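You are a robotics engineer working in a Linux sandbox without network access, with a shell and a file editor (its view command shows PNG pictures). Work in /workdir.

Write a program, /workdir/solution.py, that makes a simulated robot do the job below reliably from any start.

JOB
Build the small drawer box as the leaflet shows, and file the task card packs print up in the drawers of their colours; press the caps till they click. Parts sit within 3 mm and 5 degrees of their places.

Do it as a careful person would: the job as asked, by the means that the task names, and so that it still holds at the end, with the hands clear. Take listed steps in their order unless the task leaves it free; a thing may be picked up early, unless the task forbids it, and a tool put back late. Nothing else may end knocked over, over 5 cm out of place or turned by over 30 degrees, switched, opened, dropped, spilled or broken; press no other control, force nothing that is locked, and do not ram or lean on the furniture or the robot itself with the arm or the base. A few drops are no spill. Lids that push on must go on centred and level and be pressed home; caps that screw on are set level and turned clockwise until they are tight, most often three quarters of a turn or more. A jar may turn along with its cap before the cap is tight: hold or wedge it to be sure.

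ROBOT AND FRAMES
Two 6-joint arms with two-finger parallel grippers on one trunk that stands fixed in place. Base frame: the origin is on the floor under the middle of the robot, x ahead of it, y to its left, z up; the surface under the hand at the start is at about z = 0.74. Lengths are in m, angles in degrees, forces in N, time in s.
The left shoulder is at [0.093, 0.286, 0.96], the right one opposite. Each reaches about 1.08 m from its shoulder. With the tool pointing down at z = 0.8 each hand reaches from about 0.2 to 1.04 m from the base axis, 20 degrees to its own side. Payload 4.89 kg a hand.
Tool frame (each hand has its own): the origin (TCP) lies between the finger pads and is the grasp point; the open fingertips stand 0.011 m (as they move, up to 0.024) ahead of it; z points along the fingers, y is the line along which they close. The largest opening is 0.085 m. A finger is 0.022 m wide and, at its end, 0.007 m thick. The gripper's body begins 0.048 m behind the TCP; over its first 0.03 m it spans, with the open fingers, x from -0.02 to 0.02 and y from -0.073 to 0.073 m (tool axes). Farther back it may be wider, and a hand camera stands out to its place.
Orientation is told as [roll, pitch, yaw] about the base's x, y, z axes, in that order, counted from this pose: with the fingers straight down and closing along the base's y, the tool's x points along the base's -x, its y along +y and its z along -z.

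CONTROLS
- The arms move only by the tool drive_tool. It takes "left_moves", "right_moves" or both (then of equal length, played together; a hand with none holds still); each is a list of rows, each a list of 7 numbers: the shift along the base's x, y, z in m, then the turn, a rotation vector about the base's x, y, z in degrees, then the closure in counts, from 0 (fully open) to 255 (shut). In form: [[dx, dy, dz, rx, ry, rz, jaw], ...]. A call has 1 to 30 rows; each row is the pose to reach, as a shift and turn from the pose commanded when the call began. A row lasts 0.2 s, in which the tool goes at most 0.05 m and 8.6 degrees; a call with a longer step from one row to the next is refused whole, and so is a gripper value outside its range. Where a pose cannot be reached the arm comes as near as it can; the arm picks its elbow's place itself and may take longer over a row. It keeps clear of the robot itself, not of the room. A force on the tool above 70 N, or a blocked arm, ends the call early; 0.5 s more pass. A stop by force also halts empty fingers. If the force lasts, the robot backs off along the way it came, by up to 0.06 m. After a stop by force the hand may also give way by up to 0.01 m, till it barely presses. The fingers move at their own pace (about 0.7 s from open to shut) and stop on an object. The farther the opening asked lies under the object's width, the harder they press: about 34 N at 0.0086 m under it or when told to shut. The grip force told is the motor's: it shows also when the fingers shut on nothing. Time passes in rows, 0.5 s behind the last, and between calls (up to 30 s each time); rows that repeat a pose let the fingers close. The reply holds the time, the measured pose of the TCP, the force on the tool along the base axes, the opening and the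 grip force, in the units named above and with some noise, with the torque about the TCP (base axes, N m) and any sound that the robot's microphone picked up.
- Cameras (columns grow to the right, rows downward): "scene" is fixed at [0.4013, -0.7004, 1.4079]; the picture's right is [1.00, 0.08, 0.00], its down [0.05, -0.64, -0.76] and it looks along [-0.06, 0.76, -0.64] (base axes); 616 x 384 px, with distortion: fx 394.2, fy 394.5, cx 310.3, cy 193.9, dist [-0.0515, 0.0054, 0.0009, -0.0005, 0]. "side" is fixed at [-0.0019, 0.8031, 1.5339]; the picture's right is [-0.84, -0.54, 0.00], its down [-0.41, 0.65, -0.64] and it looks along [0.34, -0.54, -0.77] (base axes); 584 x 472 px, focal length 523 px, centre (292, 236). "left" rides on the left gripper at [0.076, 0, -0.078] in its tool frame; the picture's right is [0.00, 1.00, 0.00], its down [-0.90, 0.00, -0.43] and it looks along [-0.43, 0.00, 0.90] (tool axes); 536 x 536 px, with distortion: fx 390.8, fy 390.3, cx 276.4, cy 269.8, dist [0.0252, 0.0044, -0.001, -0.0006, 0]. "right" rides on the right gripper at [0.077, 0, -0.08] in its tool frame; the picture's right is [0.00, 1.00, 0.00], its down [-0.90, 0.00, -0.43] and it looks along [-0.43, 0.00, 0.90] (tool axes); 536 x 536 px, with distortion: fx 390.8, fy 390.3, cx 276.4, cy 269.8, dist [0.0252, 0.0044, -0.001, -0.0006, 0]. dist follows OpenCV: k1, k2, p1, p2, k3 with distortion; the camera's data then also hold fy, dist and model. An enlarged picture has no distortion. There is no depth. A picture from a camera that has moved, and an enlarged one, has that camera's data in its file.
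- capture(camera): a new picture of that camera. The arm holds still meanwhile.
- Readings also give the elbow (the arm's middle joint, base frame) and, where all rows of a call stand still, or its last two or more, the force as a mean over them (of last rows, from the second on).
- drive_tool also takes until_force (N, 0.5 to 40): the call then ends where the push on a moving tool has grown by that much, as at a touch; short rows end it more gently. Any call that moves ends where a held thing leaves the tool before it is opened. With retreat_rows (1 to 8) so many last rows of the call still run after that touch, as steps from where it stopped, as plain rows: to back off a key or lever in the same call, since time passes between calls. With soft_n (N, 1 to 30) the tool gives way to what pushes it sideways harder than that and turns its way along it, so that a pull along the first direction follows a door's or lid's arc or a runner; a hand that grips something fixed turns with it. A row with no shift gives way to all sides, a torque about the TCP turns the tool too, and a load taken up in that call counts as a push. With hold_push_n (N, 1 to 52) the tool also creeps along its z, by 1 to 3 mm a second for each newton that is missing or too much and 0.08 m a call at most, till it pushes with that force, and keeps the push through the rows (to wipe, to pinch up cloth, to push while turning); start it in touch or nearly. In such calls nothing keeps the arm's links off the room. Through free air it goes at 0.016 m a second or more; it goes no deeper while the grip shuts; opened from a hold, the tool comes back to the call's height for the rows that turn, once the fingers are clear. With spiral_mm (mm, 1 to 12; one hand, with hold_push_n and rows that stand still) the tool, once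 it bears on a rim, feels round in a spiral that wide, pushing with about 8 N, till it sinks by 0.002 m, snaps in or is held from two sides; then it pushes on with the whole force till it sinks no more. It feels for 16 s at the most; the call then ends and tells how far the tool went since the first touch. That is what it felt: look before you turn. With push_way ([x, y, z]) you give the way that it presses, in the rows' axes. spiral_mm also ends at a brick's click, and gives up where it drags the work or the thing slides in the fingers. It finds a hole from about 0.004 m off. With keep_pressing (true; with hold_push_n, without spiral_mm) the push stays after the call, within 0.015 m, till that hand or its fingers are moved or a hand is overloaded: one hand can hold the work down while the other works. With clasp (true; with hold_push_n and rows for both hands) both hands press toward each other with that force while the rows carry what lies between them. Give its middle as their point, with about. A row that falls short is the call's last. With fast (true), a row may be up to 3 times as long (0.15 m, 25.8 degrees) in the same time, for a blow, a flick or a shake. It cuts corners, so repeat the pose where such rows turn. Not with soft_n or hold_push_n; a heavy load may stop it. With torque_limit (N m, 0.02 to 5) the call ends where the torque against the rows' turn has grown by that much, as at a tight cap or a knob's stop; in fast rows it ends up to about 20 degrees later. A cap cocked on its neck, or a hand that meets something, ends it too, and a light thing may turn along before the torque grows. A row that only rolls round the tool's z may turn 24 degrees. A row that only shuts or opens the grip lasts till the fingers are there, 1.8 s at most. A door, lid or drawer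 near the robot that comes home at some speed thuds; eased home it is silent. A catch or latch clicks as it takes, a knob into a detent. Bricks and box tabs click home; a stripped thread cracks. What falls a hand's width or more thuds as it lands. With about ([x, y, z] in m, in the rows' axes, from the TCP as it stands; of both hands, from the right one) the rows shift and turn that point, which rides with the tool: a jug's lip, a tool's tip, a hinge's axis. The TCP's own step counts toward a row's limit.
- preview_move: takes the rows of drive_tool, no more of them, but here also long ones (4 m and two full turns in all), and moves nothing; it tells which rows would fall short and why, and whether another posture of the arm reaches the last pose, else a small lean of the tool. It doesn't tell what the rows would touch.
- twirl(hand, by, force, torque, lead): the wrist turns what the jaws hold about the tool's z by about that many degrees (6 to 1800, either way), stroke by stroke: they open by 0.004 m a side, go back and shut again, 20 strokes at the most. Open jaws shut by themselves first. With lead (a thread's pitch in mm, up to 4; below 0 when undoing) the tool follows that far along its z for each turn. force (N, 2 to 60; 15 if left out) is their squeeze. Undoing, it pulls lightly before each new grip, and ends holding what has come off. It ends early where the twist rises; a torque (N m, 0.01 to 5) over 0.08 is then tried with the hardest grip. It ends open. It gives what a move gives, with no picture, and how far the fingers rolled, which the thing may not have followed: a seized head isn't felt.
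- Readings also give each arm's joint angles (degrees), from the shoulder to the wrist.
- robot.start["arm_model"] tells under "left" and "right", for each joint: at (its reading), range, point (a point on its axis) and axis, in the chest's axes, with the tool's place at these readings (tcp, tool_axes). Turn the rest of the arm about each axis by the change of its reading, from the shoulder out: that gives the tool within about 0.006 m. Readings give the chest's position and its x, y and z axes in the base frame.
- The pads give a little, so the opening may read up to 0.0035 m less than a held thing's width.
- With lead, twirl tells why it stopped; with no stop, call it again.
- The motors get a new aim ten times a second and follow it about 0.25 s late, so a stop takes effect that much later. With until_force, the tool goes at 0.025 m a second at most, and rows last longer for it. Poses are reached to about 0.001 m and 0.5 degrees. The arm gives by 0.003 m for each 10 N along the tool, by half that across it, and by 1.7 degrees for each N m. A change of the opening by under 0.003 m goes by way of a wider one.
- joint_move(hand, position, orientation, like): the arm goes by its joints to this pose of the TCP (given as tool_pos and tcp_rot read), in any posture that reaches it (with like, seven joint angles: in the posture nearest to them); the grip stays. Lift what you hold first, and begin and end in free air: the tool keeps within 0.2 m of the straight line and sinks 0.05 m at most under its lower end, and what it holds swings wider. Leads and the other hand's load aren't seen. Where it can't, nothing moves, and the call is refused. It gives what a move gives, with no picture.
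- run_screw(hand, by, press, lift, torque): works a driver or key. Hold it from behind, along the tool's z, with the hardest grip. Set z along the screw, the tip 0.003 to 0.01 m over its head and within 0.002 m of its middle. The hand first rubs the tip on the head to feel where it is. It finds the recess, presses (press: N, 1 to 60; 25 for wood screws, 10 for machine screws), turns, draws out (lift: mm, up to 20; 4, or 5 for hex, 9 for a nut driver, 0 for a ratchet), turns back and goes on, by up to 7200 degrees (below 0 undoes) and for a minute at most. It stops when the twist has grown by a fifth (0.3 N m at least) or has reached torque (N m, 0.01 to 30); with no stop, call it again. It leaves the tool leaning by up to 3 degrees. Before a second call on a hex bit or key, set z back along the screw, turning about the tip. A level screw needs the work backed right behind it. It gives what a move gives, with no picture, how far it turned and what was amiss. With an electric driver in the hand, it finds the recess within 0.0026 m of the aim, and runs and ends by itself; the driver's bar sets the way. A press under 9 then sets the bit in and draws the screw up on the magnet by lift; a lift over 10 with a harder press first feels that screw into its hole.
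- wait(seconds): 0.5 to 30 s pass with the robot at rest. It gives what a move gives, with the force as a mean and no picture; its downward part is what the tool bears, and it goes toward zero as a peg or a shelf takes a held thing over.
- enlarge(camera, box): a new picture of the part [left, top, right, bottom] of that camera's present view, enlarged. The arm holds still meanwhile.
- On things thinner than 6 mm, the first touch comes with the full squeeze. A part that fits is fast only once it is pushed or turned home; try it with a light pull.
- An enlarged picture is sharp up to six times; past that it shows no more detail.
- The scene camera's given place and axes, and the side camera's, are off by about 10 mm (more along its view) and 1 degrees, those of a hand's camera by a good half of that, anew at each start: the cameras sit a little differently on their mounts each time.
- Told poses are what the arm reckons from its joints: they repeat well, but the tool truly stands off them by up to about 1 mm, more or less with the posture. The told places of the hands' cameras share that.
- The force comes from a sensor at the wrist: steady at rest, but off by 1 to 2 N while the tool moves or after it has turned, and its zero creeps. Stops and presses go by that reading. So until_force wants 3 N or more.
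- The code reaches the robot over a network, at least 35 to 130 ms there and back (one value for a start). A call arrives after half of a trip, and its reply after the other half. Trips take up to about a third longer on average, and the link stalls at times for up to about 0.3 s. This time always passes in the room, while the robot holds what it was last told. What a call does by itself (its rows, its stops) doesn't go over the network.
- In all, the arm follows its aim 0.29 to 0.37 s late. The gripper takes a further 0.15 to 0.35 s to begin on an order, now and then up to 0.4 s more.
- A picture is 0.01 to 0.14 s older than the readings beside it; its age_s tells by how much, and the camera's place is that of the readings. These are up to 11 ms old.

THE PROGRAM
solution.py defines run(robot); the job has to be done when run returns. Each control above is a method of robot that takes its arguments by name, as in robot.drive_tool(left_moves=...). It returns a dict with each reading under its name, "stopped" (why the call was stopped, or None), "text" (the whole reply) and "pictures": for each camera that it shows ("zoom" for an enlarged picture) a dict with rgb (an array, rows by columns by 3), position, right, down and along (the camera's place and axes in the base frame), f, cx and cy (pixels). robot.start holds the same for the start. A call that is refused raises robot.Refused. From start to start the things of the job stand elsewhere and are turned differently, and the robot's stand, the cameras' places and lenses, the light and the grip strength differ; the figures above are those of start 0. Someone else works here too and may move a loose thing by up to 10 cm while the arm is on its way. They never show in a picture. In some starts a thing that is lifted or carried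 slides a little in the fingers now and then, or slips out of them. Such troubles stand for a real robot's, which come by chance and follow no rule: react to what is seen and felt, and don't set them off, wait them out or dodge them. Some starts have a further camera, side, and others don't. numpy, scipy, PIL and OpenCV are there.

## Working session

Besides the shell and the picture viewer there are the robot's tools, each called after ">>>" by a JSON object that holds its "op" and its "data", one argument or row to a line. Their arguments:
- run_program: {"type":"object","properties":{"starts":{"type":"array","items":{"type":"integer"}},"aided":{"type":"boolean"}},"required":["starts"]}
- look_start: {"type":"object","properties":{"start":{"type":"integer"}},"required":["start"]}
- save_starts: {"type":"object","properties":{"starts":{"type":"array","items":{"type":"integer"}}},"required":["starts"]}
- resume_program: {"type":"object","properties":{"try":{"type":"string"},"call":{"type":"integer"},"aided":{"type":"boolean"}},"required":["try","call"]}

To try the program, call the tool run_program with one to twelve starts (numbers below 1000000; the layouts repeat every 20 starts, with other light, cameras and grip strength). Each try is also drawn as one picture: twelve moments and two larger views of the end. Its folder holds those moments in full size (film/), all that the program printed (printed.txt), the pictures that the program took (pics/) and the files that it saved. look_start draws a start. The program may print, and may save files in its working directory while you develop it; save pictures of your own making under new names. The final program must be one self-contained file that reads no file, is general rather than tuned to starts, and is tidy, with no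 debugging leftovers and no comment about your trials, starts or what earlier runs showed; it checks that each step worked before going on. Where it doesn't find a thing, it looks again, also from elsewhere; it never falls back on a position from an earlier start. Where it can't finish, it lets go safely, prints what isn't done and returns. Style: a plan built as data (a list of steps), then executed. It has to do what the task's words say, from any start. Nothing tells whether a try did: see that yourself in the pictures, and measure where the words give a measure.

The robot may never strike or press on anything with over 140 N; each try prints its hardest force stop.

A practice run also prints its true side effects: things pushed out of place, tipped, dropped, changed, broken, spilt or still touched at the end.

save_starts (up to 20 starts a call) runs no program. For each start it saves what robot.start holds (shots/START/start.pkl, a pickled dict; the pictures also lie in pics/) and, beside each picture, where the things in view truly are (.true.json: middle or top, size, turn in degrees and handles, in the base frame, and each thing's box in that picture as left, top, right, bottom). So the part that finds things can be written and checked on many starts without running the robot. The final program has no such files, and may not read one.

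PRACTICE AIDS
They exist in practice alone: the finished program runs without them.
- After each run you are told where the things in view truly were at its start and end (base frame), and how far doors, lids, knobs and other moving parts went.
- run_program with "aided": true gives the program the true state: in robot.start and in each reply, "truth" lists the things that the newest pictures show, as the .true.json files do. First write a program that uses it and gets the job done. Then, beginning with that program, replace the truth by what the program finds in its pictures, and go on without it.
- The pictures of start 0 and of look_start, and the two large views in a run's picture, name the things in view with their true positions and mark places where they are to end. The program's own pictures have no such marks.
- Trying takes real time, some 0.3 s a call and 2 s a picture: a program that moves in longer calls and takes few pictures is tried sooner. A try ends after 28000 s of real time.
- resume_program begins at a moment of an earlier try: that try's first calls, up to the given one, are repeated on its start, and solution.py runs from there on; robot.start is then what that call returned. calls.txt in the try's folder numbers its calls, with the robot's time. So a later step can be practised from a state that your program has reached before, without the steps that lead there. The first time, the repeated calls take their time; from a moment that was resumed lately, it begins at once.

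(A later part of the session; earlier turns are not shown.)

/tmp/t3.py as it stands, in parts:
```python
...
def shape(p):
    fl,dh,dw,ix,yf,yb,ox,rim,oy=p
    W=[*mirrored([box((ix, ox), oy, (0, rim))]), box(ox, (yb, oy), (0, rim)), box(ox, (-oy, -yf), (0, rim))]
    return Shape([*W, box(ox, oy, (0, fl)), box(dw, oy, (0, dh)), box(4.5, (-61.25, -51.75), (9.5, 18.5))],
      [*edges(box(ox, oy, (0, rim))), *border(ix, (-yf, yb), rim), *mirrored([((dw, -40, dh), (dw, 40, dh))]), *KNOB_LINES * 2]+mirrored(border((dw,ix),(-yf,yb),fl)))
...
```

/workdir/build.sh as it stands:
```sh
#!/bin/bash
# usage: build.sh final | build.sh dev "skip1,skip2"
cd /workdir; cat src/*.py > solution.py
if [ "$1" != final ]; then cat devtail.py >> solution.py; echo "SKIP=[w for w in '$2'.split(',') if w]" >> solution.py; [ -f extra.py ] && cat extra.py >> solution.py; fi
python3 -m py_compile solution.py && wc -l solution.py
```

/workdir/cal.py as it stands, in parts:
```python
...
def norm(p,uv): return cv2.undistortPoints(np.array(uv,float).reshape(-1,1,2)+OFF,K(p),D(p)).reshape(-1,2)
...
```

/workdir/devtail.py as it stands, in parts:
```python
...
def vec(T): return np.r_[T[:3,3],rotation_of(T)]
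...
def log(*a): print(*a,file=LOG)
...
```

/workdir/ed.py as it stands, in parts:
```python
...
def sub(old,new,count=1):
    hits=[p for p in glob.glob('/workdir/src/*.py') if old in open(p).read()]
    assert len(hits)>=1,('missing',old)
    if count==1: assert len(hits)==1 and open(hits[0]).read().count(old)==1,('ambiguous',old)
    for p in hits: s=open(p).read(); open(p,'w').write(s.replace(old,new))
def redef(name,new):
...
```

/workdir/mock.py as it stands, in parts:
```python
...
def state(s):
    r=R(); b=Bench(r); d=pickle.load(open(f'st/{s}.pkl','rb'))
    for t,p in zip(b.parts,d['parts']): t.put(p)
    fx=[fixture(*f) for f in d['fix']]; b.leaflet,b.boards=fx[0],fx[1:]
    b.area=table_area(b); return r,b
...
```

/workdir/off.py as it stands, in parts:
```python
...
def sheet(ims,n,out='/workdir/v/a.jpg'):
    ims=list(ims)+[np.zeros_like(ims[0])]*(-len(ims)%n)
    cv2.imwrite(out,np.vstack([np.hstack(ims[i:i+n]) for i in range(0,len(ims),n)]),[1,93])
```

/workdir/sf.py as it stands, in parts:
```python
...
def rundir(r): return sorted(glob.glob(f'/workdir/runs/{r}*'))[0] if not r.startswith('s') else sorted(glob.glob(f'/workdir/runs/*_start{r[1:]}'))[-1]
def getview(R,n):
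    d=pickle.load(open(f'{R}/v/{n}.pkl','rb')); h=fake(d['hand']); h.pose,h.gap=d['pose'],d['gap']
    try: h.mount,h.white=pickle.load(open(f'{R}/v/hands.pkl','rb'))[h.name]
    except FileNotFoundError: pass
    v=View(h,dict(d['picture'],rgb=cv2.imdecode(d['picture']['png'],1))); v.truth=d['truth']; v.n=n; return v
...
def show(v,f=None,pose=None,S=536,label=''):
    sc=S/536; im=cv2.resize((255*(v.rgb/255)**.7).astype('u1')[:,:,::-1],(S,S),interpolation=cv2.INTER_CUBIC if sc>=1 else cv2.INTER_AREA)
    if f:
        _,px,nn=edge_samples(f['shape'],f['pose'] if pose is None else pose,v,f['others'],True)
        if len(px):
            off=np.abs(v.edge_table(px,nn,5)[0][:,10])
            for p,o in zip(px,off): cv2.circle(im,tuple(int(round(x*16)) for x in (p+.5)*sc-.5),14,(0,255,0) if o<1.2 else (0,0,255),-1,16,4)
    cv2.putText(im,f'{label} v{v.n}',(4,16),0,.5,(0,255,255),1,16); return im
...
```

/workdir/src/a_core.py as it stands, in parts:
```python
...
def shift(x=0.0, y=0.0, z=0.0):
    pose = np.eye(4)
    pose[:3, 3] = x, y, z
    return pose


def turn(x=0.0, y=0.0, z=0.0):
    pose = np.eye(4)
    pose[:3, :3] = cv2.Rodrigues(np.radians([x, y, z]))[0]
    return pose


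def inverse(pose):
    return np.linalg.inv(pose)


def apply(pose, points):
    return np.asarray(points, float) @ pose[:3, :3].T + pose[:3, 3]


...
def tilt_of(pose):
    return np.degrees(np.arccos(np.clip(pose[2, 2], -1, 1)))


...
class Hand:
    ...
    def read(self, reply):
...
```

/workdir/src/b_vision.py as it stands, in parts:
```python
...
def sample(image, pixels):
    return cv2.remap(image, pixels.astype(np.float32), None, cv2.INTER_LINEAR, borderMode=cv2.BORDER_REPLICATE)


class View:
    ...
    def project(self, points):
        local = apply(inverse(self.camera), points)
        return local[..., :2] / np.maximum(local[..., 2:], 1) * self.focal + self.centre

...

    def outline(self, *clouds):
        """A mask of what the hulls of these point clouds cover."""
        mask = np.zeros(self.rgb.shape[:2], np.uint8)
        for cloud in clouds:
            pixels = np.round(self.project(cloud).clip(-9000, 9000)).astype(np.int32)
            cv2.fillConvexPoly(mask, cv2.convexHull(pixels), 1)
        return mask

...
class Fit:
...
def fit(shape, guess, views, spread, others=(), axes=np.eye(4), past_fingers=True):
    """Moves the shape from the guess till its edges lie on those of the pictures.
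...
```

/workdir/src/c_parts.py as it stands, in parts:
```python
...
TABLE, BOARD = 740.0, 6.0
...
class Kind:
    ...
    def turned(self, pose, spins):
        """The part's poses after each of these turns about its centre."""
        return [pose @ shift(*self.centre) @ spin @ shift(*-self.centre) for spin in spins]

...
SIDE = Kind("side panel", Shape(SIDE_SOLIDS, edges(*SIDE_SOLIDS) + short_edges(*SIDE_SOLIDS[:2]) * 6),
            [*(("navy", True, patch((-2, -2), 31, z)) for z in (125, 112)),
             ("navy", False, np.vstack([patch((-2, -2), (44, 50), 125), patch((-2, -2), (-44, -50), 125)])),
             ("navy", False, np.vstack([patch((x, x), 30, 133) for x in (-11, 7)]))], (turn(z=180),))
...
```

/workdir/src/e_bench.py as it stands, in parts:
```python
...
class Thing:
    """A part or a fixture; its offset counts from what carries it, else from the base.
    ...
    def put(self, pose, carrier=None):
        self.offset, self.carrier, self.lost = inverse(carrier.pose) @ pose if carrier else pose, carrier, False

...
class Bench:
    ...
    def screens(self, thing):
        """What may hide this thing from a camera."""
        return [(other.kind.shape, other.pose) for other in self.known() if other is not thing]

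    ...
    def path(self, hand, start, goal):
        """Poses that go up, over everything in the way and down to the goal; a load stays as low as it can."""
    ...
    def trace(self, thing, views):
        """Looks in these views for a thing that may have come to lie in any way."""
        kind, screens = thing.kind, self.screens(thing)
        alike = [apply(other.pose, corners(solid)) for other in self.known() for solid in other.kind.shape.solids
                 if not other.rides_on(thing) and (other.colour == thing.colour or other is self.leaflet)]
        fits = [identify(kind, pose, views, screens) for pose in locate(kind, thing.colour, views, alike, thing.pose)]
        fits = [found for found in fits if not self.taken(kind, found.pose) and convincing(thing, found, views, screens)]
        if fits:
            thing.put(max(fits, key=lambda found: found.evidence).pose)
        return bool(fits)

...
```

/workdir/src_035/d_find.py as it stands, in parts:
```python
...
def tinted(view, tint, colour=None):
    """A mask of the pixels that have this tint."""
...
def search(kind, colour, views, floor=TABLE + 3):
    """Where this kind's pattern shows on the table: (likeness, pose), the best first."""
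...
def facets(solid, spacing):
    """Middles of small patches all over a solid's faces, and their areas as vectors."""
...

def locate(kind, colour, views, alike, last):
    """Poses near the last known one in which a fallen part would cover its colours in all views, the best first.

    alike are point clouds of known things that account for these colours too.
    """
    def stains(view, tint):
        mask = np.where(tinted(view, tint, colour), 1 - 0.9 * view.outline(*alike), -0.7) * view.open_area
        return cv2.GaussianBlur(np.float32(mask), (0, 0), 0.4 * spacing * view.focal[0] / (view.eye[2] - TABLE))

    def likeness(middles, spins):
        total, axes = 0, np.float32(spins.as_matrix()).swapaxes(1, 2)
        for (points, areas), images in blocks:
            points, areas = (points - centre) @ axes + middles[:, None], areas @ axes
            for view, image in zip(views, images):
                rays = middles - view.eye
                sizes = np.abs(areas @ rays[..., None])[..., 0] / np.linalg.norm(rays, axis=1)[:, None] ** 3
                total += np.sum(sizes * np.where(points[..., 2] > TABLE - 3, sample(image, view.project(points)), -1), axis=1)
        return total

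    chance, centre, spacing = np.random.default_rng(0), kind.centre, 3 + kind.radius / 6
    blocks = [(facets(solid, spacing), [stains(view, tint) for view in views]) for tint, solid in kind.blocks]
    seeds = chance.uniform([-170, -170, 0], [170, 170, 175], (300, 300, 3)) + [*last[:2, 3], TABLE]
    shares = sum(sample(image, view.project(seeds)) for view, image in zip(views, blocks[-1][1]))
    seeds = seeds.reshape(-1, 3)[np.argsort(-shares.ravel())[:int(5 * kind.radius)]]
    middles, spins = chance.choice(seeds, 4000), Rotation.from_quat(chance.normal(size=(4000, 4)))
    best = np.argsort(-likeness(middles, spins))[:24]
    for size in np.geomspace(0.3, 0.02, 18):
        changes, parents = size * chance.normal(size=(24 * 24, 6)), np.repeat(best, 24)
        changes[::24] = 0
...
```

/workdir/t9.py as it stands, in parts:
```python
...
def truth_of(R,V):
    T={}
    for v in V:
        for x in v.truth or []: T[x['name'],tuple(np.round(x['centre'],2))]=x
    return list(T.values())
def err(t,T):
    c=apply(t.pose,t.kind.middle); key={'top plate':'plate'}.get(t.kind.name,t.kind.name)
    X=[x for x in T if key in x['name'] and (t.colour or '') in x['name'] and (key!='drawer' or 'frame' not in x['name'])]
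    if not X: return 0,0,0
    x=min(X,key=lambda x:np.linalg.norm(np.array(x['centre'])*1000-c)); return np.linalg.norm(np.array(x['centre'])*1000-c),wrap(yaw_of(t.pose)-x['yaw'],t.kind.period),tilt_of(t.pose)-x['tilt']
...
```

```bash
cd /workdir; cat mock.py; echo ------; cat t9.py; echo -----; cat tr.py; echo ----; cat dev.py; echo ---; cat fails.sh lg.sh ed.py; ls runs | tail -30
```

```text
exec(open('off.py').read())
import traceback
class R:
    class Refused(Exception): pass
    def __init__(s): s.start=pickle.load(open('shots/0/start.pkl','rb')); s.st=dict(s.start); s.rows=0
    def preview_move(s,**k): return {'text':''}
    def drive_tool(s,**k):
        n='left' if 'left_moves' in k else 'right'; rows=np.array(k[n+'_moves']); r=rows[-1]; s.rows+=len(rows)
        assert np.linalg.norm(np.diff(np.vstack([[0,0,0],rows[:,:3]]),axis=0),axis=1).max()<=0.05
        Rs=Rotation.from_rotvec(np.vstack([[0,0,0],rows[:,3:6]]),degrees=True); assert np.degrees((Rs[1:]*Rs[:-1].inv()).magnitude()).max()<=8.6
        s.st[n+'_tool_pos']=np.array(s.st[n+'_tool_pos'])+r[:3]
        s.st[n+'_tcp_rot']=(Rs[-1]*Rotation.from_euler('xyz',s.st[n+'_tcp_rot'],degrees=True)).as_euler('xyz',degrees=True)
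        g=np.interp(r[6],[0,60,130,200,255],[85.3,65.2,42.3,18.4,0])
        if r[6]==255:
            g=s.st[n+'_finger_gap']*1000; f=sys._getframe(1)
            while f and not isinstance(f.f_locals.get('grip'),Grip): f=f.f_back
            if f: g=f.f_locals['grip'].width-1
        s.st[n+'_finger_gap']=g/1000; s.st['heard']='snap' if k.get('until_force')==14 else None; return s.st
def state(s):
    r=R(); b=Bench(r); d=pickle.load(open(f'st/{s}.pkl','rb'))
    for t,p in zip(b.parts,d['parts']): t.put(p)
    fx=[fixture(*f) for f in d['fix']]; b.leaflet,b.boards=fx[0],fx[1:]
    b.area=table_area(b); return r,b
Hand.look=lambda s,p=None: types.SimpleNamespace(hand=s)
_la=lay_aside
def lay_aside(b,t,*a): ASIDE.append(t.name); _la(b,t,*a)
Bench.confirm=lambda b,t,*a,**k: setattr(t,"lost",False) or True
Bench.check_load=lambda *a,**k: True
fit=lambda shape,guess,*a,**k: Fit(guess,1.0)
def plan_view(b,S=.4):
    im=np.full((int(760*S),int(1320*S),3),200,'u1'); P=lambda p: np.int32(np.c_[700-p[:,1],920-p[:,0]]*S)
    col={'green':(0,160,0),'yellow':(0,210,240),'pink':(160,100,240),'blue':(230,140,40),None:(70,20,20)}
    for t in b.boards: cv2.fillConvexPoly(im,cv2.convexHull(P(t.hull())),(140,180,210))
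    L=apply(b.leaflet.pose,patch(b.leaflet.kind.bounds[:,0],b.leaflet.kind.bounds[:,1],0,5)); cv2.fillConvexPoly(im,cv2.convexHull(P(L[L[:,2]>740])),(255,255,255))
    cv2.polylines(im,[P(b.area[:,0])],True,(90,90,90))
    for t in b.parts: cv2.fillConvexPoly(im,cv2.convexHull(P(t.hull())),col[t.colour])
    if b.site is not None: cv2.polylines(im,[cv2.convexHull(P(apply(b.site,corners(LANE.bounds))))],True,(0,0,255))
    return im
if __name__=='__main__':
    ims=[]
    for s in map(int,sys.argv[1:]):
        r,b=state(s); t0=time.time(); out=''; ASIDE=[]
        try: b.site=choose_site(b); out=[t.name for t in in_lane(b,b.site)]
        except Setback as e: print(e)
        ims.append(plan_view(b))
        for st in make_plan(b)[3:]:
            try: st.action(b,*st.arguments)
            except Exception as e: print(s,"FAIL",st.text,repr(e),[vec(a.pose) for a in st.arguments if isinstance(a,Thing)],vec(b.frame.pose)); break
        print(s,len(out),ASIDE,b.site[:2,3],'rows',r.rows,'cpu',round(time.time()-t0))
    sheet(ims,3)
------
# offline: survey's spot() and trace() against the truth
exec(open('/workdir/t7.py').read().split("def test")[0])
def truth_of(R,V):
    T={}
    for v in V:
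        for x in v.truth or []: T[x['name'],tuple(np.round(x['centre'],2))]=x
    return list(T.values())
def err(t,T):
    c=apply(t.pose,t.kind.middle); key={'top plate':'plate'}.get(t.kind.name,t.kind.name)
    X=[x for x in T if key in x['name'] and (t.colour or '') in x['name'] and (key!='drawer' or 'frame' not in x['name'])]
    if not X: return 0,0,0
    x=min(X,key=lambda x:np.linalg.norm(np.array(x['centre'])*1000-c)); return np.linalg.norm(np.array(x['centre'])*1000-c),wrap(yaw_of(t.pose)-x['yaw'],t.kind.period),tilt_of(t.pose)-x['tilt']
if __name__=='__main__':
  for r in sys.argv[2:]:
    R=rundir(r); c=min(int(p.split('/')[-1][:-6]) for p in glob.glob(R+'/v/*.state')); b=state(R,c); V=[getview(R,n) for n in range(16)]; T=truth_of(R,V)
    b.look_at=lambda *a,**k: V; t0=time.time()
    if sys.argv[1]=='spot':
        for t in b.parts: t.lost=True
        for name,ts in itertools.groupby(b.parts,lambda t:t.name): b.spot(list(ts),V)
    else:
        for t in b.drawers.values(): t.lost=True; b.trace(t,clearest(t.kind,t.pose,V))
    print(r,f'{time.time()-t0:.0f}s',[(t.name,t.lost,np.round(err(t,T)).tolist()) for t in b.parts if t.lost or err(t,T)[0]>3 or t.kind is not CAP and abs(err(t,T)[1])>4],flush=True)
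-----
# tr.py RUN words views... : truth at these views
import sys,pickle,glob
R=sorted(glob.glob(f'/workdir/runs/{sys.argv[1]}'))[-1]
for n in sys.argv[3:]:
    t=pickle.load(open(f'{R}/v/{n}.pkl','rb'))['truth']
    for x in t or []:
        if any(w in x['name'] for w in sys.argv[2].split(',')): print(n,x['name'],{k:v for k,v in x.items() if k not in('name','box','boxes','size')})
----
import pickle, numpy as np
LOG=[]
def dump(name='views.pkl'): pickle.dump(LOG,open(name,'wb'))
---
#!/bin/bash
# fails.sh RUNNO
for d in /workdir/runs/$1_*; do echo "== $(basename $d)"; grep -E "FAIL|^END|Error" $d/log.txt | sed -E "s/Setback\(//; s/ \{.drive_tool.*//; s/[']//g; s/  +/ /g" | cut -c1-${2:-170}; done
#!/bin/bash
# lg.sh START "from step text" [max lines]
f=$(ls -d /workdir/runs/*_start$1 | tail -1)/log.txt
sed -n "/STEP.*$2/,\$p" $f | sed -E 's/  +/ /g; s/\[ /[/g; s/ \]/]/g; s/\{.until_force.: ([0-9]+)\}/uf\1/; s/stopped in row [0-9]+ \([a-z]+ hand\): /STOP /' | cut -c1-170 | head -n ${3:-150}
import glob
def sub(old,new,count=1):
    hits=[p for p in glob.glob('/workdir/src/*.py') if old in open(p).read()]
    assert len(hits)>=1,('missing',old)
    if count==1: assert len(hits)==1 and open(hits[0]).read().count(old)==1,('ambiguous',old)
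    for p in hits: s=open(p).read(); open(p,'w').write(s.replace(old,new))
def redef(name,new):
    "replace a top-level function or a method by name"
    import re
    for p in glob.glob('/workdir/src/*.py'):
        L=open(p).read().split('\n')
        for i,l in enumerate(L):
            m=re.match(r'( *)def '+name+r'\(',l)
            if m:
                ind=len(m.group(1)); j=i+1
                while j<len(L) and (not L[j].strip() or len(L[j])-len(L[j].lstrip())>ind): j+=1
                if new.strip():
                    while not L[j-1].strip(): j-=1
                open(p,'w').write('\n'.join(L[:i]+(new.strip('\n').split('\n') if new.strip() else [])+L[j:])); return
    raise KeyError(name)
023_start7
024_start13
024_start2
025_start13
025_start2
026_start1
026_start13
026_start2
026_start4
026_start5
026_start7
027_start1
027_start13
027_start2
027_start3
027_start5
027_start8
028_start2
029_start2
030_start2
031_start5
032_start5
033_start2
034_start2
035_start10
035_start11
035_start4
035_start6
035_start7
035_start9
```

```bash
cd /workdir; cat off.py; cat t7.py; ./build.sh final; (time python3 mock.py 0 1 2 3 4) > /tmp/m1.txt 2>&1 & (time python3 mock.py 5 6 7 8 9) > /tmp/m2.txt 2>&1; wait; cat /tmp/m1.txt /tmp/m2.txt; ls st
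```

```text
import glob, pickle, types, time, sys
for f in sorted(glob.glob('/workdir/src/*.py')): exec(compile(open(f).read(),f,'exec'))
np.set_printoptions(precision=2,suppress=True,linewidth=170)
def fake(name):
    h=Hand.__new__(Hand); h.name=name; h.side=1 if name=='left' else -1; h.base=np.array([60.,420*h.side]); h.mount=CAMERA_MOUNT; h.zoom=1.; h.white=np.ones(3); h.gap=85.3; h.pose=np.eye(4); return h
def load(path):
    H={n:fake(n) for n in ('left','right')}; V=[]
    for d in pickle.load(open(path,'rb')):
        if 'tp' in d:
            h=H[d['arm']]; h.pose=shift(*d['tp']*1000); h.pose[:3,:3]=d['tR']; v=View(h,d)
        else:
            h=H[d['hand']]; h.pose=d['pose']; h.gap=d['gap']; v=View(h,d['picture'])
            if 'mount' in d: h.mount,h.white=d['mount'],d['white']
        v.truth=d.get('truth'); v.d=d; V.append(v)
    return H,V
def vec(T): return np.r_[T[:3,3],rotation_of(T)]
def draw(view,items,scale=1,crop=None,gamma=0.8):
    im=(255*(view.rgb/255)**gamma).astype('u1')[:,:,::-1]; o=np.zeros(2)
    if crop:
        c=view.project(apply(items[0][1],items[0][0].points.mean(0))); o=np.clip(c-crop/2,0,536-crop).astype(int); im=im[o[1]:o[1]+crop,o[0]:o[0]+crop]
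    im=cv2.resize(im,None,fx=scale,fy=scale,interpolation=cv2.INTER_CUBIC)
    for sh,T in items:
        for p in edge_samples(sh,T,view,(),True)[1]:
            cv2.circle(im,tuple(int(round(x*16)) for x in (p-o+.5)*scale-.5),12,(0,0,255),-1,16,4)
    return im
def sheet(ims,n,out='/workdir/v/a.jpg'):
    ims=list(ims)+[np.zeros_like(ims[0])]*(-len(ims)%n)
    cv2.imwrite(out,np.vstack([np.hstack(ims[i:i+n]) for i in range(0,len(ims),n)]),[1,93])
exec(open('/workdir/sf.py').read().split("if __name__")[0])
def state(R,call):
    d=pickle.load(open(f'{R}/v/{call}.state','rb'))
    b=Bench(types.SimpleNamespace(start=pickle.load(open('shots/0/start.pkl','rb'))))
    for t,(o,c,l) in zip(b.parts,d['parts']): t.offset,t.carrier,t.lost=o,None if c is None else b.parts[c],l
    b.leaflet=Thing(LEAFLET,offset=d['leaflet'],lost=False); b.boards=[fixture(*x) for x in d['boards']]; b.site,b.area=d['site'],d['area']; b.racks=[fixture(*x) for x in d['racks']]
    for t,x in zip(b.parts,d['bound']): t.bound=x and (b.parts[x[0]],x[1])
    return b
def test(b,t,views,true=None):
    t0=time.time(); t.lost=True
    alike=[apply(o.pose,corners(s)) for o in b.known() if not o.rides_on(t) and o.colour in (t.colour,None) and (o.colour==t.colour or o is b.leaflet) for s in o.kind.shape.solids]
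    P=locate(t.kind,t.colour,views,alike,t.pose); t1=time.time(); out=[]
    for p in P[:3]:
        f=max((settle(t.kind,q,views,b.screens(t)) for q in lookalikes(t.kind,p)),key=lambda f:f.evidence); out.append((f,p))
    f,p=max(out,key=lambda o:o[0].evidence); c=t.kind.blocks[0][1].mean(0)
    ink=[round(float(title_ink(q,views)),2) for q in lookalikes(PACK,f.pose)] if t.kind is PACK else ''
    print(f'{t.name:14}',' '.join(f'{o[0].support:.2f}' for o in out),'coarse err',np.round(apply(p,c)-apply(f.pose,c)),round(min(angle(q,f.pose) for q in lookalikes(t.kind,p))),'| off',np.round(apply(f.pose,c)-apply(t.pose,c)),round(angle(f.pose,t.pose)),f'{t1-t0:.1f}s {time.time()-t1:.1f}s',ink,flush=True); t.lost=False
    return f
if __name__=='__main__':
    R=rundir('026_start7'); b=state(R,105); test(b,next(t for t in b.parts if t.lost),[getview(R,n) for n in (26,27,28)])
    R=rundir('026_start4'); b=state(R,213); test(b,next(t for t in b.parts if t.lost),[getview(R,n) for n in (48,49,50)])
    R=rundir('026_start13'); b=state(R,355); t0=time.time(); f=sweep(FRAME,b.frame.pose,[getview(R,n) for n in (81,82,83)],b.screens(b.frame)); print(f.support,vec(f.pose),time.time()-t0)
    R=rundir('026_start'+sys.argv[1]); c=min(int(p.split('/')[-1][:-6]) for p in glob.glob(R+'/v/*.state')); b=state(R,c); V=[getview(R,n) for n in range(13)]
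    for t in b.parts[:1]+b.parts[2:]: test(b,t,clearest(t.kind,t.pose,V))
1970 solution.py
0 2 ['blue pack', 'cap', 'green pack', 'yellow pack', 'pink pack'] [424.43 150.44] rows 3852 cpu 52
1 0 ['green pack', 'green pack', 'yellow pack', 'pink pack'] [477.03  -1.51] rows 3508 cpu 53
2 1 ['cap', 'yellow pack', 'yellow pack', 'pink pack'] [491.83  98.51] rows 3645 cpu 49
3 0 ['pink pack'] [607.52 194.83] rows 3848 cpu 26
4 1 ['pink drawer', 'yellow drawer', 'pink pack', 'blue drawer'] [481.9  200.27] rows 3727 cpu 23

real	3m23.615s
user	3m22.675s
sys	0m0.103s
5 1 ['pink pack'] [517.58  95.66] rows 3473 cpu 20
6 0 ['green pack'] [544.82 143.9 ] rows 3413 cpu 31
7 2 ['green drawer', 'blue pack', 'pink pack'] [436.21 149.63] rows 3502 cpu 27
8 1 ['green pack'] [571.9  176.25] rows 3449 cpu 20
9 2 ['green pack', 'cap'] [495.37  25.41] rows 3536 cpu 22

real	2m0.420s
user	1m58.986s
sys	0m0.064s
0.pkl
1.pkl
2.pkl
3.pkl
4.pkl
5.pkl
6.pkl
7.pkl
8.pkl
9.pkl
```

```bash
cd /workdir; cat sf.py; ls runs/035_start11/v/*.state; ./lg.sh 11 "side panel 2" 60 | cut -c1-150; python3 sf.py 035_start11 v40 v41 v42 v43
```

```text
# sf.py RUN fit numbers... : draws fits ; vN draws plain view
exec(open('/workdir/off.py').read())
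KINDS={'frame':FRAME,'side':SIDE,'back':BACK,'drawer':DRAWER,'pack':PACK,'plate':PLATE,'cap':CAP}
def rundir(r): return sorted(glob.glob(f'/workdir/runs/{r}*'))[0] if not r.startswith('s') else sorted(glob.glob(f'/workdir/runs/*_start{r[1:]}'))[-1]
def getview(R,n):
    d=pickle.load(open(f'{R}/v/{n}.pkl','rb')); h=fake(d['hand']); h.pose,h.gap=d['pose'],d['gap']
    try: h.mount,h.white=pickle.load(open(f'{R}/v/hands.pkl','rb'))[h.name]
    except FileNotFoundError: pass
    v=View(h,dict(d['picture'],rgb=cv2.imdecode(d['picture']['png'],1))); v.truth=d['truth']; v.n=n; return v
def getfit(R,k):
    f=pickle.load(open(f'{R}/v/f{k}.pkl','rb')); f['views']=[getview(R,n) for n in f['views']]
    if isinstance(f['name'],str): f['shape']=KINDS[f['name']].shape
    else: f['shape']=Shape([],[]); f['shape'].__dict__.update(f['name'])
    f['others']=[(Shape(s,[]),p) for s,p in f['others']]; return f
def refit(f,**kw): return fit(f['shape'],f['guess'],f['views'],kw.get('spread',f['spread']),f['others'],**f['kw'])
def show(v,f=None,pose=None,S=536,label=''):
    sc=S/536; im=cv2.resize((255*(v.rgb/255)**.7).astype('u1')[:,:,::-1],(S,S),interpolation=cv2.INTER_CUBIC if sc>=1 else cv2.INTER_AREA)
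    if f:
        _,px,nn=edge_samples(f['shape'],f['pose'] if pose is None else pose,v,f['others'],True)
        if len(px):
            off=np.abs(v.edge_table(px,nn,5)[0][:,10])
            for p,o in zip(px,off): cv2.circle(im,tuple(int(round(x*16)) for x in (p+.5)*sc-.5),14,(0,255,0) if o<1.2 else (0,0,255),-1,16,4)
    cv2.putText(im,f'{label} v{v.n}',(4,16),0,.5,(0,255,255),1,16); return im
if __name__=='__main__':
    import os
    R=rundir(sys.argv[1]); ims=[]; S=int(os.environ.get('S',500))
    for a in sys.argv[2:]:
        if a[0]=='v': ims.append(show(getview(R,int(a[1:])),S=S))
        else: f=getfit(R,int(a)); ims+=[show(v,f,S=S,label='f'+a) for v in f['views']]
    sheet(ims,min(len(ims),1610//S))
runs/035_start11/v/104.state
runs/035_start11/v/138.state
runs/035_start11/v/164.state
runs/035_start11/v/180.state
runs/035_start11/v/243.state
runs/035_start11/v/304.state
runs/035_start11/v/363.state
runs/035_start11/v/426.state
runs/035_start11/v/487.state
runs/035_start11/v/546.state
runs/035_start11/v/62.state
STEP slide in side panel 2 t=496 cpu=65 call=164
 #167 route r [482.5 -113. 943.1] F[1.1 4.2 -6.4] g85.2 
 #168 route r [484.1 -121.2 937.5] F[1.4 3.7 -6.8] g85.2 
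 fit249 close_look side v[38] s=0.87 n=338 d=[-0.5 0.1 0.4 -0. 0.2 0.] at [484.3 -119.6 746.]
 #170 approach r [484.1 -121.1 937.5] F[1.3 3.6 -7.1] g26.1 
 #171 approach r [485.2 -121.9 910.4] F[1.4 4. -7.] g26.1 
 #172 approach r [484.6 -121.2 872.9] F[-0.3 -0.2 -0.3] g26.1 uf8 
 fit250 stays side v[39] s=0.92 n=358 d=[-0.2 -0.4 -0.2 -0. 0. -0.2] at [484.7 -119.8 745.7]
 #174 take r [484.6 -121.3 872.9] F[-0.3 0. -0.3] g6.9 
 #175 lift r [484. -121.1 902.6] F[-0.2 0.2 -1.1] g6.9 
 #177 route r [470.5 -23.1 1053.8] F[-0.5 -1.8 -0.6] g0.0 STOP the held thing left the tool; the commanded pose is now th {'heard': 'thud'} ['heard: t
 FAIL slide in side panel 2 : Setback('something slipped out of the right hand') ['fit_panel:1652', 'travel:1145', 'route:1135', 'drive:171']
STEP free the hands t=517 cpu=66 call=177
 #178 release r [471.2 -25.4 1052.8] F[-0.5 0. -0.5] g14.1 
 #179 rise r [471.2 -25.2 1117.5] F[-0.1 -0.2 -1.] g14.1 
 #180 rise r [471.2 -25.2 1117.6] F[-0.1 0. -0.7] g85.2 
STEP find what has moved t=521 cpu=66 call=180
 #182 route r [536.8 -57.2 1060.7] F[1.2 -0.7 -1.3] g85.2 
 #185 route r [408.5 -50.4 1135.3] F[-0.2 -1.4 1.7] g85.2 
 #188 route r [589.8 -88.6 1039.8] F[0.9 -1.4 -0.3] g85.2 
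 #191 route r [462.3 118.8 1040.] F[0.2 -6.3 6.9] g85.2 
 fit252 trace id side panel s=0.30 n=191 d=[-9.1 -4. -3.5 -4.3 2.5 -177.4] at [406.3 34.6 745.7] tilt 49
 fit253 trace id side panel s=0.28 n=141 d=[-6.6 10.5 2.8 2.3 -2.6 3.7] at [438.9 80.2 740.2] tilt 56
 fit255 trace id side panel s=0.25 n=128 d=[0.2 -0.9 4.1 0.2 -2.8 1.8] at [448.4 86. 742.5] tilt 60
 fit258 spot id side panel s=0.24 n=230 d=[-0.4 4.5 -2.2 -2.3 2.5 -179.3] at [578.5 -224.8 740.8] tilt 2
 fit260 spot id side panel s=0.53 n=775 d=[-6.7 2.4 -0.9 6.8 -0.2 179.3] at [482. -42.6 742.1] tilt 4
 #194 route r [312.1 -728.3 1080.2] F[0.4 0. -1.4] g85.2 
 #195 route r [290.1 -850.6 1079.9] F[0.4 1. -2.9] g85.2 
 #197 route l [431.3 473.9 1105.2] F[0.9 -0.4 -1.] g85.2 
 #200 route l [681.4 485.6 1114.7] F[1. -0.7 -0.7] g85.2 
 #203 route l [555.8 311.4 1087.8] F[3.1 0.1 -1.9] g85.2 
 #206 route l [695.1 254.9 1123.7] F[0.6 -0.5 -0.7] g85.2 
 #209 route l [461.3 224.8 1095.] F[1.1 -0.2 -0.8] g85.2 
 #212 route l [472.2 235.3 1131.3] F[0. -0.3 0.] g85.2 
 #215 route l [508.9 114.7 1127.] F[0.2 -0.4 0.5] g85.2 
 #218 route l [290. 850.1 1080.] F[-1.4 -1.1 1.] g85.2 
 #220 route r [430.8 -344.2 1104.6] F[0.2 -2.1 0.9] g85.2 
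 #223 route r [681.1 -355.8 1115.3] F[0.6 -2.2 0.7] g85.2 
 #226 route r [556.1 -180.6 1087.5] F[-0.3 -2.9 3.9] g85.2 
 PREVIEW ['right_moves'] 15 right hand would fall short: row 13, 14, 15 (row 13: joint 3 at its end (1 is at the shoulder); short by 0.004 m and 1.0 d
 PREVIEW ['right_moves'] 28 right hand would fall short: row 26, 27, 28 (row 26: joint 3 at its end (1 is at the shoulder); short by 0.003 m and 0.0 d
 #231 route r [472.2 -105.2 1132.2] F[0.1 -0.1 -0.7] g85.2 
 #234 route r [508.9 14.7 1126.2] F[-0.1 0.3 -0.1] g85.2 
 fit261 spot id side panel s=0.46 n=226 d=[-2.9 5.7 -2.2 0.2 0.9 0.6] at [328.6 200.7 740.8] tilt 1
 #237 route r [289.9 -850. 1080.5] F[0. 1.2 -2.3] g85.2 
 #239 route l [308.7 173.8 1039.7] F[-2.4 -1.1 1.] g85.2 
 #242 route l [468. 201.5 1040.] F[1.7 0.2 -1.] g85.2 
 fit263 spot id side panel s=0.29 n=235 d=[-2.8 -0.3 -3.9 0.6 2.5 -0.1] at [326.5 198.9 736.9] tilt 4
 FAIL find what has moved : Setback('the side panel is not to be seen') ['find_strays:1627', 'find_again:1251']
STEP find what has moved t=626 cpu=74 call=243
 #245 route l [289.9 849.9 1080.] F[-1.7 -1.3 1.] g85.2 
 #247 route r [536.4 -57.7 1060.2] F[1.3 -0.7 -0.9] g85.2 
 #250 route r [408.5 -50.4 1135.2] F[-0.1 -1.1 1.4] g85.2 
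 #253 route r [589.9 -88.4 1040.3] F[1.3 -1.6 -0.3] g85.2 
 #256 route r [462.8 119. 1040.2] F[-0.1 -6. 6.7] g85.2 
 fit266 trace id side panel s=0.28 n=208 d=[1.9 -3.5 -3.2 -4.7 2.4 -177.1] at [414.6 35.1 738.1] tilt 50
 fit267 trace id side panel s=0.29 n=195 d=[6.3 2.6 -3.1 -2.5 -2.9 4.9] at [406.6 32.7 749.2] tilt 49
 fit269 trace id side panel s=0.26 n=132 d=[-4.9 10.2 3.1 2. -2.9 2.3] at [439.2 81.6 740.9] tilt 57
 fit272 spot id side panel s=0.21 n=204 d=[-1. 5.6 -0.8 -1.5 3.9 -179.6] at [579.1 -225.4 742.2] tilt 3
 #259 route r [311.7 -728.6 1079.6] F[0.4 0.6 -1.6] g85.2 
```

View /workdir/v/a.jpg

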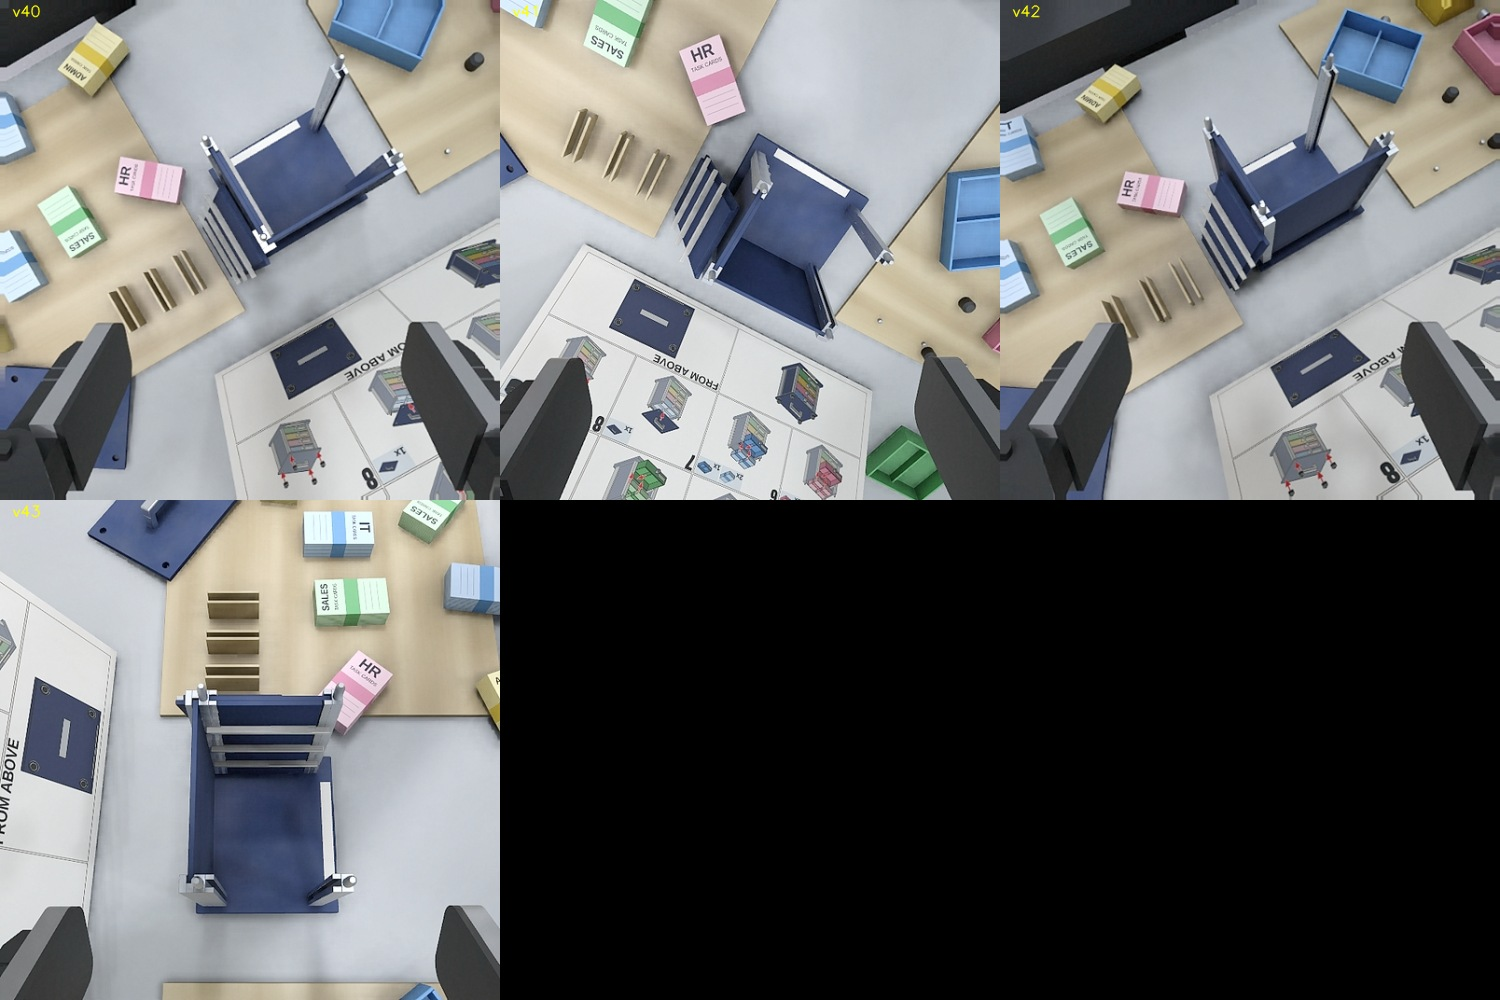

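```bash
cd /workdir; cat > /tmp/e.py <<'EOF'
import sys; sys.path.insert(0,'/workdir')
from ed import *
redef('hides','''
    def meets(self, pose, eye, points):
        """After what share of the way from the eye to each point a solid is met."""
        eye, points = apply(inverse(pose), eye), apply(inverse(pose), points)
        rays = (points - eye)[..., None, :] + 1e-9
        low, high = (self.solids[:, 0] + 0.02 - eye) / rays, (self.solids[:, 1] - 0.02 - eye) / rays
        enter, leave = np.minimum(low, high).max(axis=-1), np.maximum(low, high).min(axis=-1)
        return np.where((enter < leave) & (leave > 0), enter, np.inf).min(axis=-1)

    def hides(self, pose, eye, points):
        return self.meets(pose, eye, points) < 1
''')
sub('''    def outline(self, *clouds):''','''    def depths(self, shapes):
        """How far each pixel sees before one of these placed shapes is in the way."""
        coarse = np.dstack(np.meshgrid(*((np.arange(100) + 0.5) * size / 100 for size in self.size)))
        ahead = self.eye + self.rays(coarse)
        depths = np.min([shape.meets(pose, self.eye, ahead) for shape, pose in shapes], axis=0)
        return cv2.resize(np.float32(depths.clip(0, 2000)), self.size.tolist(), interpolation=cv2.INTER_NEAREST)

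    def outline(self, *clouds):''')
sub('''def locate(kind, colour, views, alike, last):''','''def locate(kind, colour, views, others, alike, last):''')
sub('''        mask = np.where(tinted(view, tint, colour), 1 - 0.9 * view.outline(*alike), -0.7) * view.open_area
        return cv2.GaussianBlur(np.float32(mask), (0, 0), 0.4 * spacing * view.focal[0] / (view.eye[2] - TABLE))
''','''        mask = np.where(tinted(view, tint, colour), 1 - view.outline(*alike), -0.5) * view.open_area
        return cv2.GaussianBlur(np.float32(mask), (0, 0), 0.3 * spacing * view.focal[0] / (view.eye[2] - TABLE))
''')
sub('''            for view, image in zip(views, images):
                rays = middles - view.eye
                sizes = np.abs(areas @ rays[..., None])[..., 0] / np.linalg.norm(rays, axis=1)[:, None] ** 3
                total += np.sum(sizes * np.where(points[..., 2] > TABLE - 3, sample(image, view.project(points)), -1), axis=1)
''','''            for view, image, depth in zip(views, images, depths):
                rays, pixels = middles - view.eye, view.project(points)
                sizes = np.abs(areas @ rays[..., None])[..., 0] / np.linalg.norm(rays, axis=1)[:, None] ** 3
                shares = np.where(np.linalg.norm(points - view.eye, axis=2) < sample(depth, pixels) + 4, sample(image, pixels), -0.05)
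                total += np.sum(sizes * np.where(points[..., 2] > TABLE - 3, shares, -1), axis=1)
''')
sub('''    blocks = [(facets(solid, spacing)''','''    depths = [view.depths(others) for view in views]
    blocks = [(facets(solid, spacing)''')
sub('''locate(kind, thing.colour, views, alike, thing.pose)''','''locate(kind, thing.colour, views, screens, alike, thing.pose)''')
EOF
python3 /tmp/e.py
cat > t11.py <<'EOF'
# offline trace on every "find what has moved" step of the given runs
exec(open('/workdir/t9.py').read().split("if __name__")[0])
import re,os
def cases(R):
    L=open(R+'/log.txt').read().split('STEP ')
    for blk in L:
        if blk.startswith('find what has moved'):
            call=int(re.search(r'call=(\d+)',blk).group(1))
            m=re.search(r'TRACE (\d+) v\[([\d, ]+)\]',blk)
            if m: yield call,int(m.group(1)),[int(x) for x in m.group(2).split(',')]
def one(R,call,idx,vs,pics):
    b=state(R,call); t=b.parts[idx] if idx is not None else next(t for t in b.parts if t.lost); V=[getview(R,n) for n in vs]; T=truth_of(R,V)
    t.put(t.pose); t.lost=True; t0=time.time(); F=[]
    global identify; _id=identify
    def identify(*a): f=_id(*a); F.append((f,a[1])); return f
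    ok=b.trace(t,V); identify=_id
    print(R.split('/')[-1],call,t.name,ok,f'{time.time()-t0:.0f}s','err',np.round(err(t,T)),'tilt',round(tilt_of(t.pose)),' | '.join(f'{f.support:.2f}/{f.count} c{err(Thing(t.kind,t.colour,g),T)[0]:.0f} e{err(Thing(t.kind,t.colour,f.pose),T)[0]:.0f}' for f,g in F),flush=True)
    if pics is not None:
        best=t.pose if ok else max(F,key=lambda x:x[0].support)[0].pose
        pics+= [show(v,dict(shape=t.kind.shape,pose=best,others=b.screens(t)),S=400,label=f'{R[-7:]} {call}') for v in V[:4]]
if __name__=='__main__':
    pics=[] if os.environ.get('P') else None
    for a in sys.argv[1:]:
        if a=='old':
            for r,c,vs in (('035_start11',180,(40,41,42,43)),('026_start7',105,(26,27,28)),('026_start4',213,(48,49,50))): one(rundir(r),c,None,vs,pics)
            continue
        r,*only=a.split(':'); R='/workdir/runs/'+r
        for c,i,vs in cases(R):
            if not only or str(c) in only: one(R,c,i,vs,pics)
    if pics: sheet(pics,4)
EOF
python3 t11.py old
```

```text
035_start11 180 side panel False 5s err [176.   0.   0.] tilt 0 0.56/1644 c13 e8 | 0.51/1691 c18 e17 | 0.32/953 c22 e26
026_start7 105 blue pack True 3s err [ 1. -0.  1.] tilt 1 0.98/701 c3 e0 | 0.98/701 c3 e1 | 0.97/697 c3 e1
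026_start4 213 side panel True 2s err [  0. 180.  -0.] tilt 42 0.81/1877 c5 e0
```

```bash
cd /workdir; cat > /tmp/x.py <<'EOF'
exec(open('/workdir/t11.py').read().split("if __name__=='__main__':\n    pics")[0])
R=rundir('035_start11'); b=state(R,180); t=next(t for t in b.parts if t.lost); V=[getview(R,n) for n in (40,41,42,43)]; T=truth_of(R,V)
_l=locate; P=[]
def locate(*a): P[:]=_l(*a); return P
b.trace(t,V); print([x for x in T if 'side' in x['name']])
ims=[]
for p in P:
    print(vec(p),err(Thing(SIDE,None,p),T))
    for q in SIDE.turned(p,(turn(),turn(z=180))):
        f=Fit(q)
        for k in range(3):
            f=fit(SIDE.shape,f.pose,V,(5,5,5,5,5,5),b.screens(t),axes=shift(*SIDE.middle)); print('   ',k,round(f.support,2),f.count,np.round(err(Thing(SIDE,None,f.pose),T)))
    ims+=[show(v,dict(shape=SIDE.shape,pose=p,others=b.screens(t)),S=500) for v in V[:3]]
sheet(ims[:3],3)
EOF
python3 /tmp/x.py
```

```text
[{'name': 'side panel', 'centre': [0.48, -0.065, 0.803], 'size': [0.012, 0.086, 0.129], 'yaw': -90.0, 'tilt': 18, 'foot_top_z': [0.74, 0.866]}, {'name': 'side panel', 'centre': [0.455, -0.03, 0.816], 'size': [0.012, 0.086, 0.129], 'yaw': 90.0, 'tilt': 0, 'foot_top_z': [0.752, 0.881]}]
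[475.22 -56.58 738.04  -5.05   6.96  86.69] (np.float64(13.26876854529773), np.float64(176.84016873542487), np.float64(-10.200273120755327))
    0 0.56 1648 [   7. -180.  -10.]
    1 0.87 1783 [   1. -180.   -0.]
    2 0.87 1784 [   1. -180.   -0.]
    0 0.58 961 [12.  0. -4.]
    1 0.66 905 [10.  0. -1.]
    2 0.66 906 [10.  0. -1.]
[477.81 -57.84 748.25  -9.51   7.54  85.78] (np.float64(18.26772371844948), np.float64(176.06527840934984), np.float64(-6.971480745864168))
    0 0.58 1637 [   9. -180.  -11.]
    1 0.87 1783 [   1. -180.   -0.]
    2 0.87 1784 [   1. -180.   -0.]
    0 0.6 764 [20. -0. -1.]
    1 0.61 1045 [23.  0. -0.]
    2 0.6 1045 [23.  0. -0.]
[453.97 -49.83 739.73  -3.86  19.89  52.89] (np.float64(22.02249420801907), np.float64(-36.5748725904204), np.float64(19.538530983498465))
    0 0.28 1472 [ 24. -34.  20.]
    1 0.35 1432 [ 26. 148.   4.]
    2 0.41 1349 [ 31. 151.  -2.]
    0 0.29 940 [ 24. 149.  21.]
    1 0.33 894 [ 22. -28.   5.]
    2 0.38 881 [ 22. -28.   4.]
```

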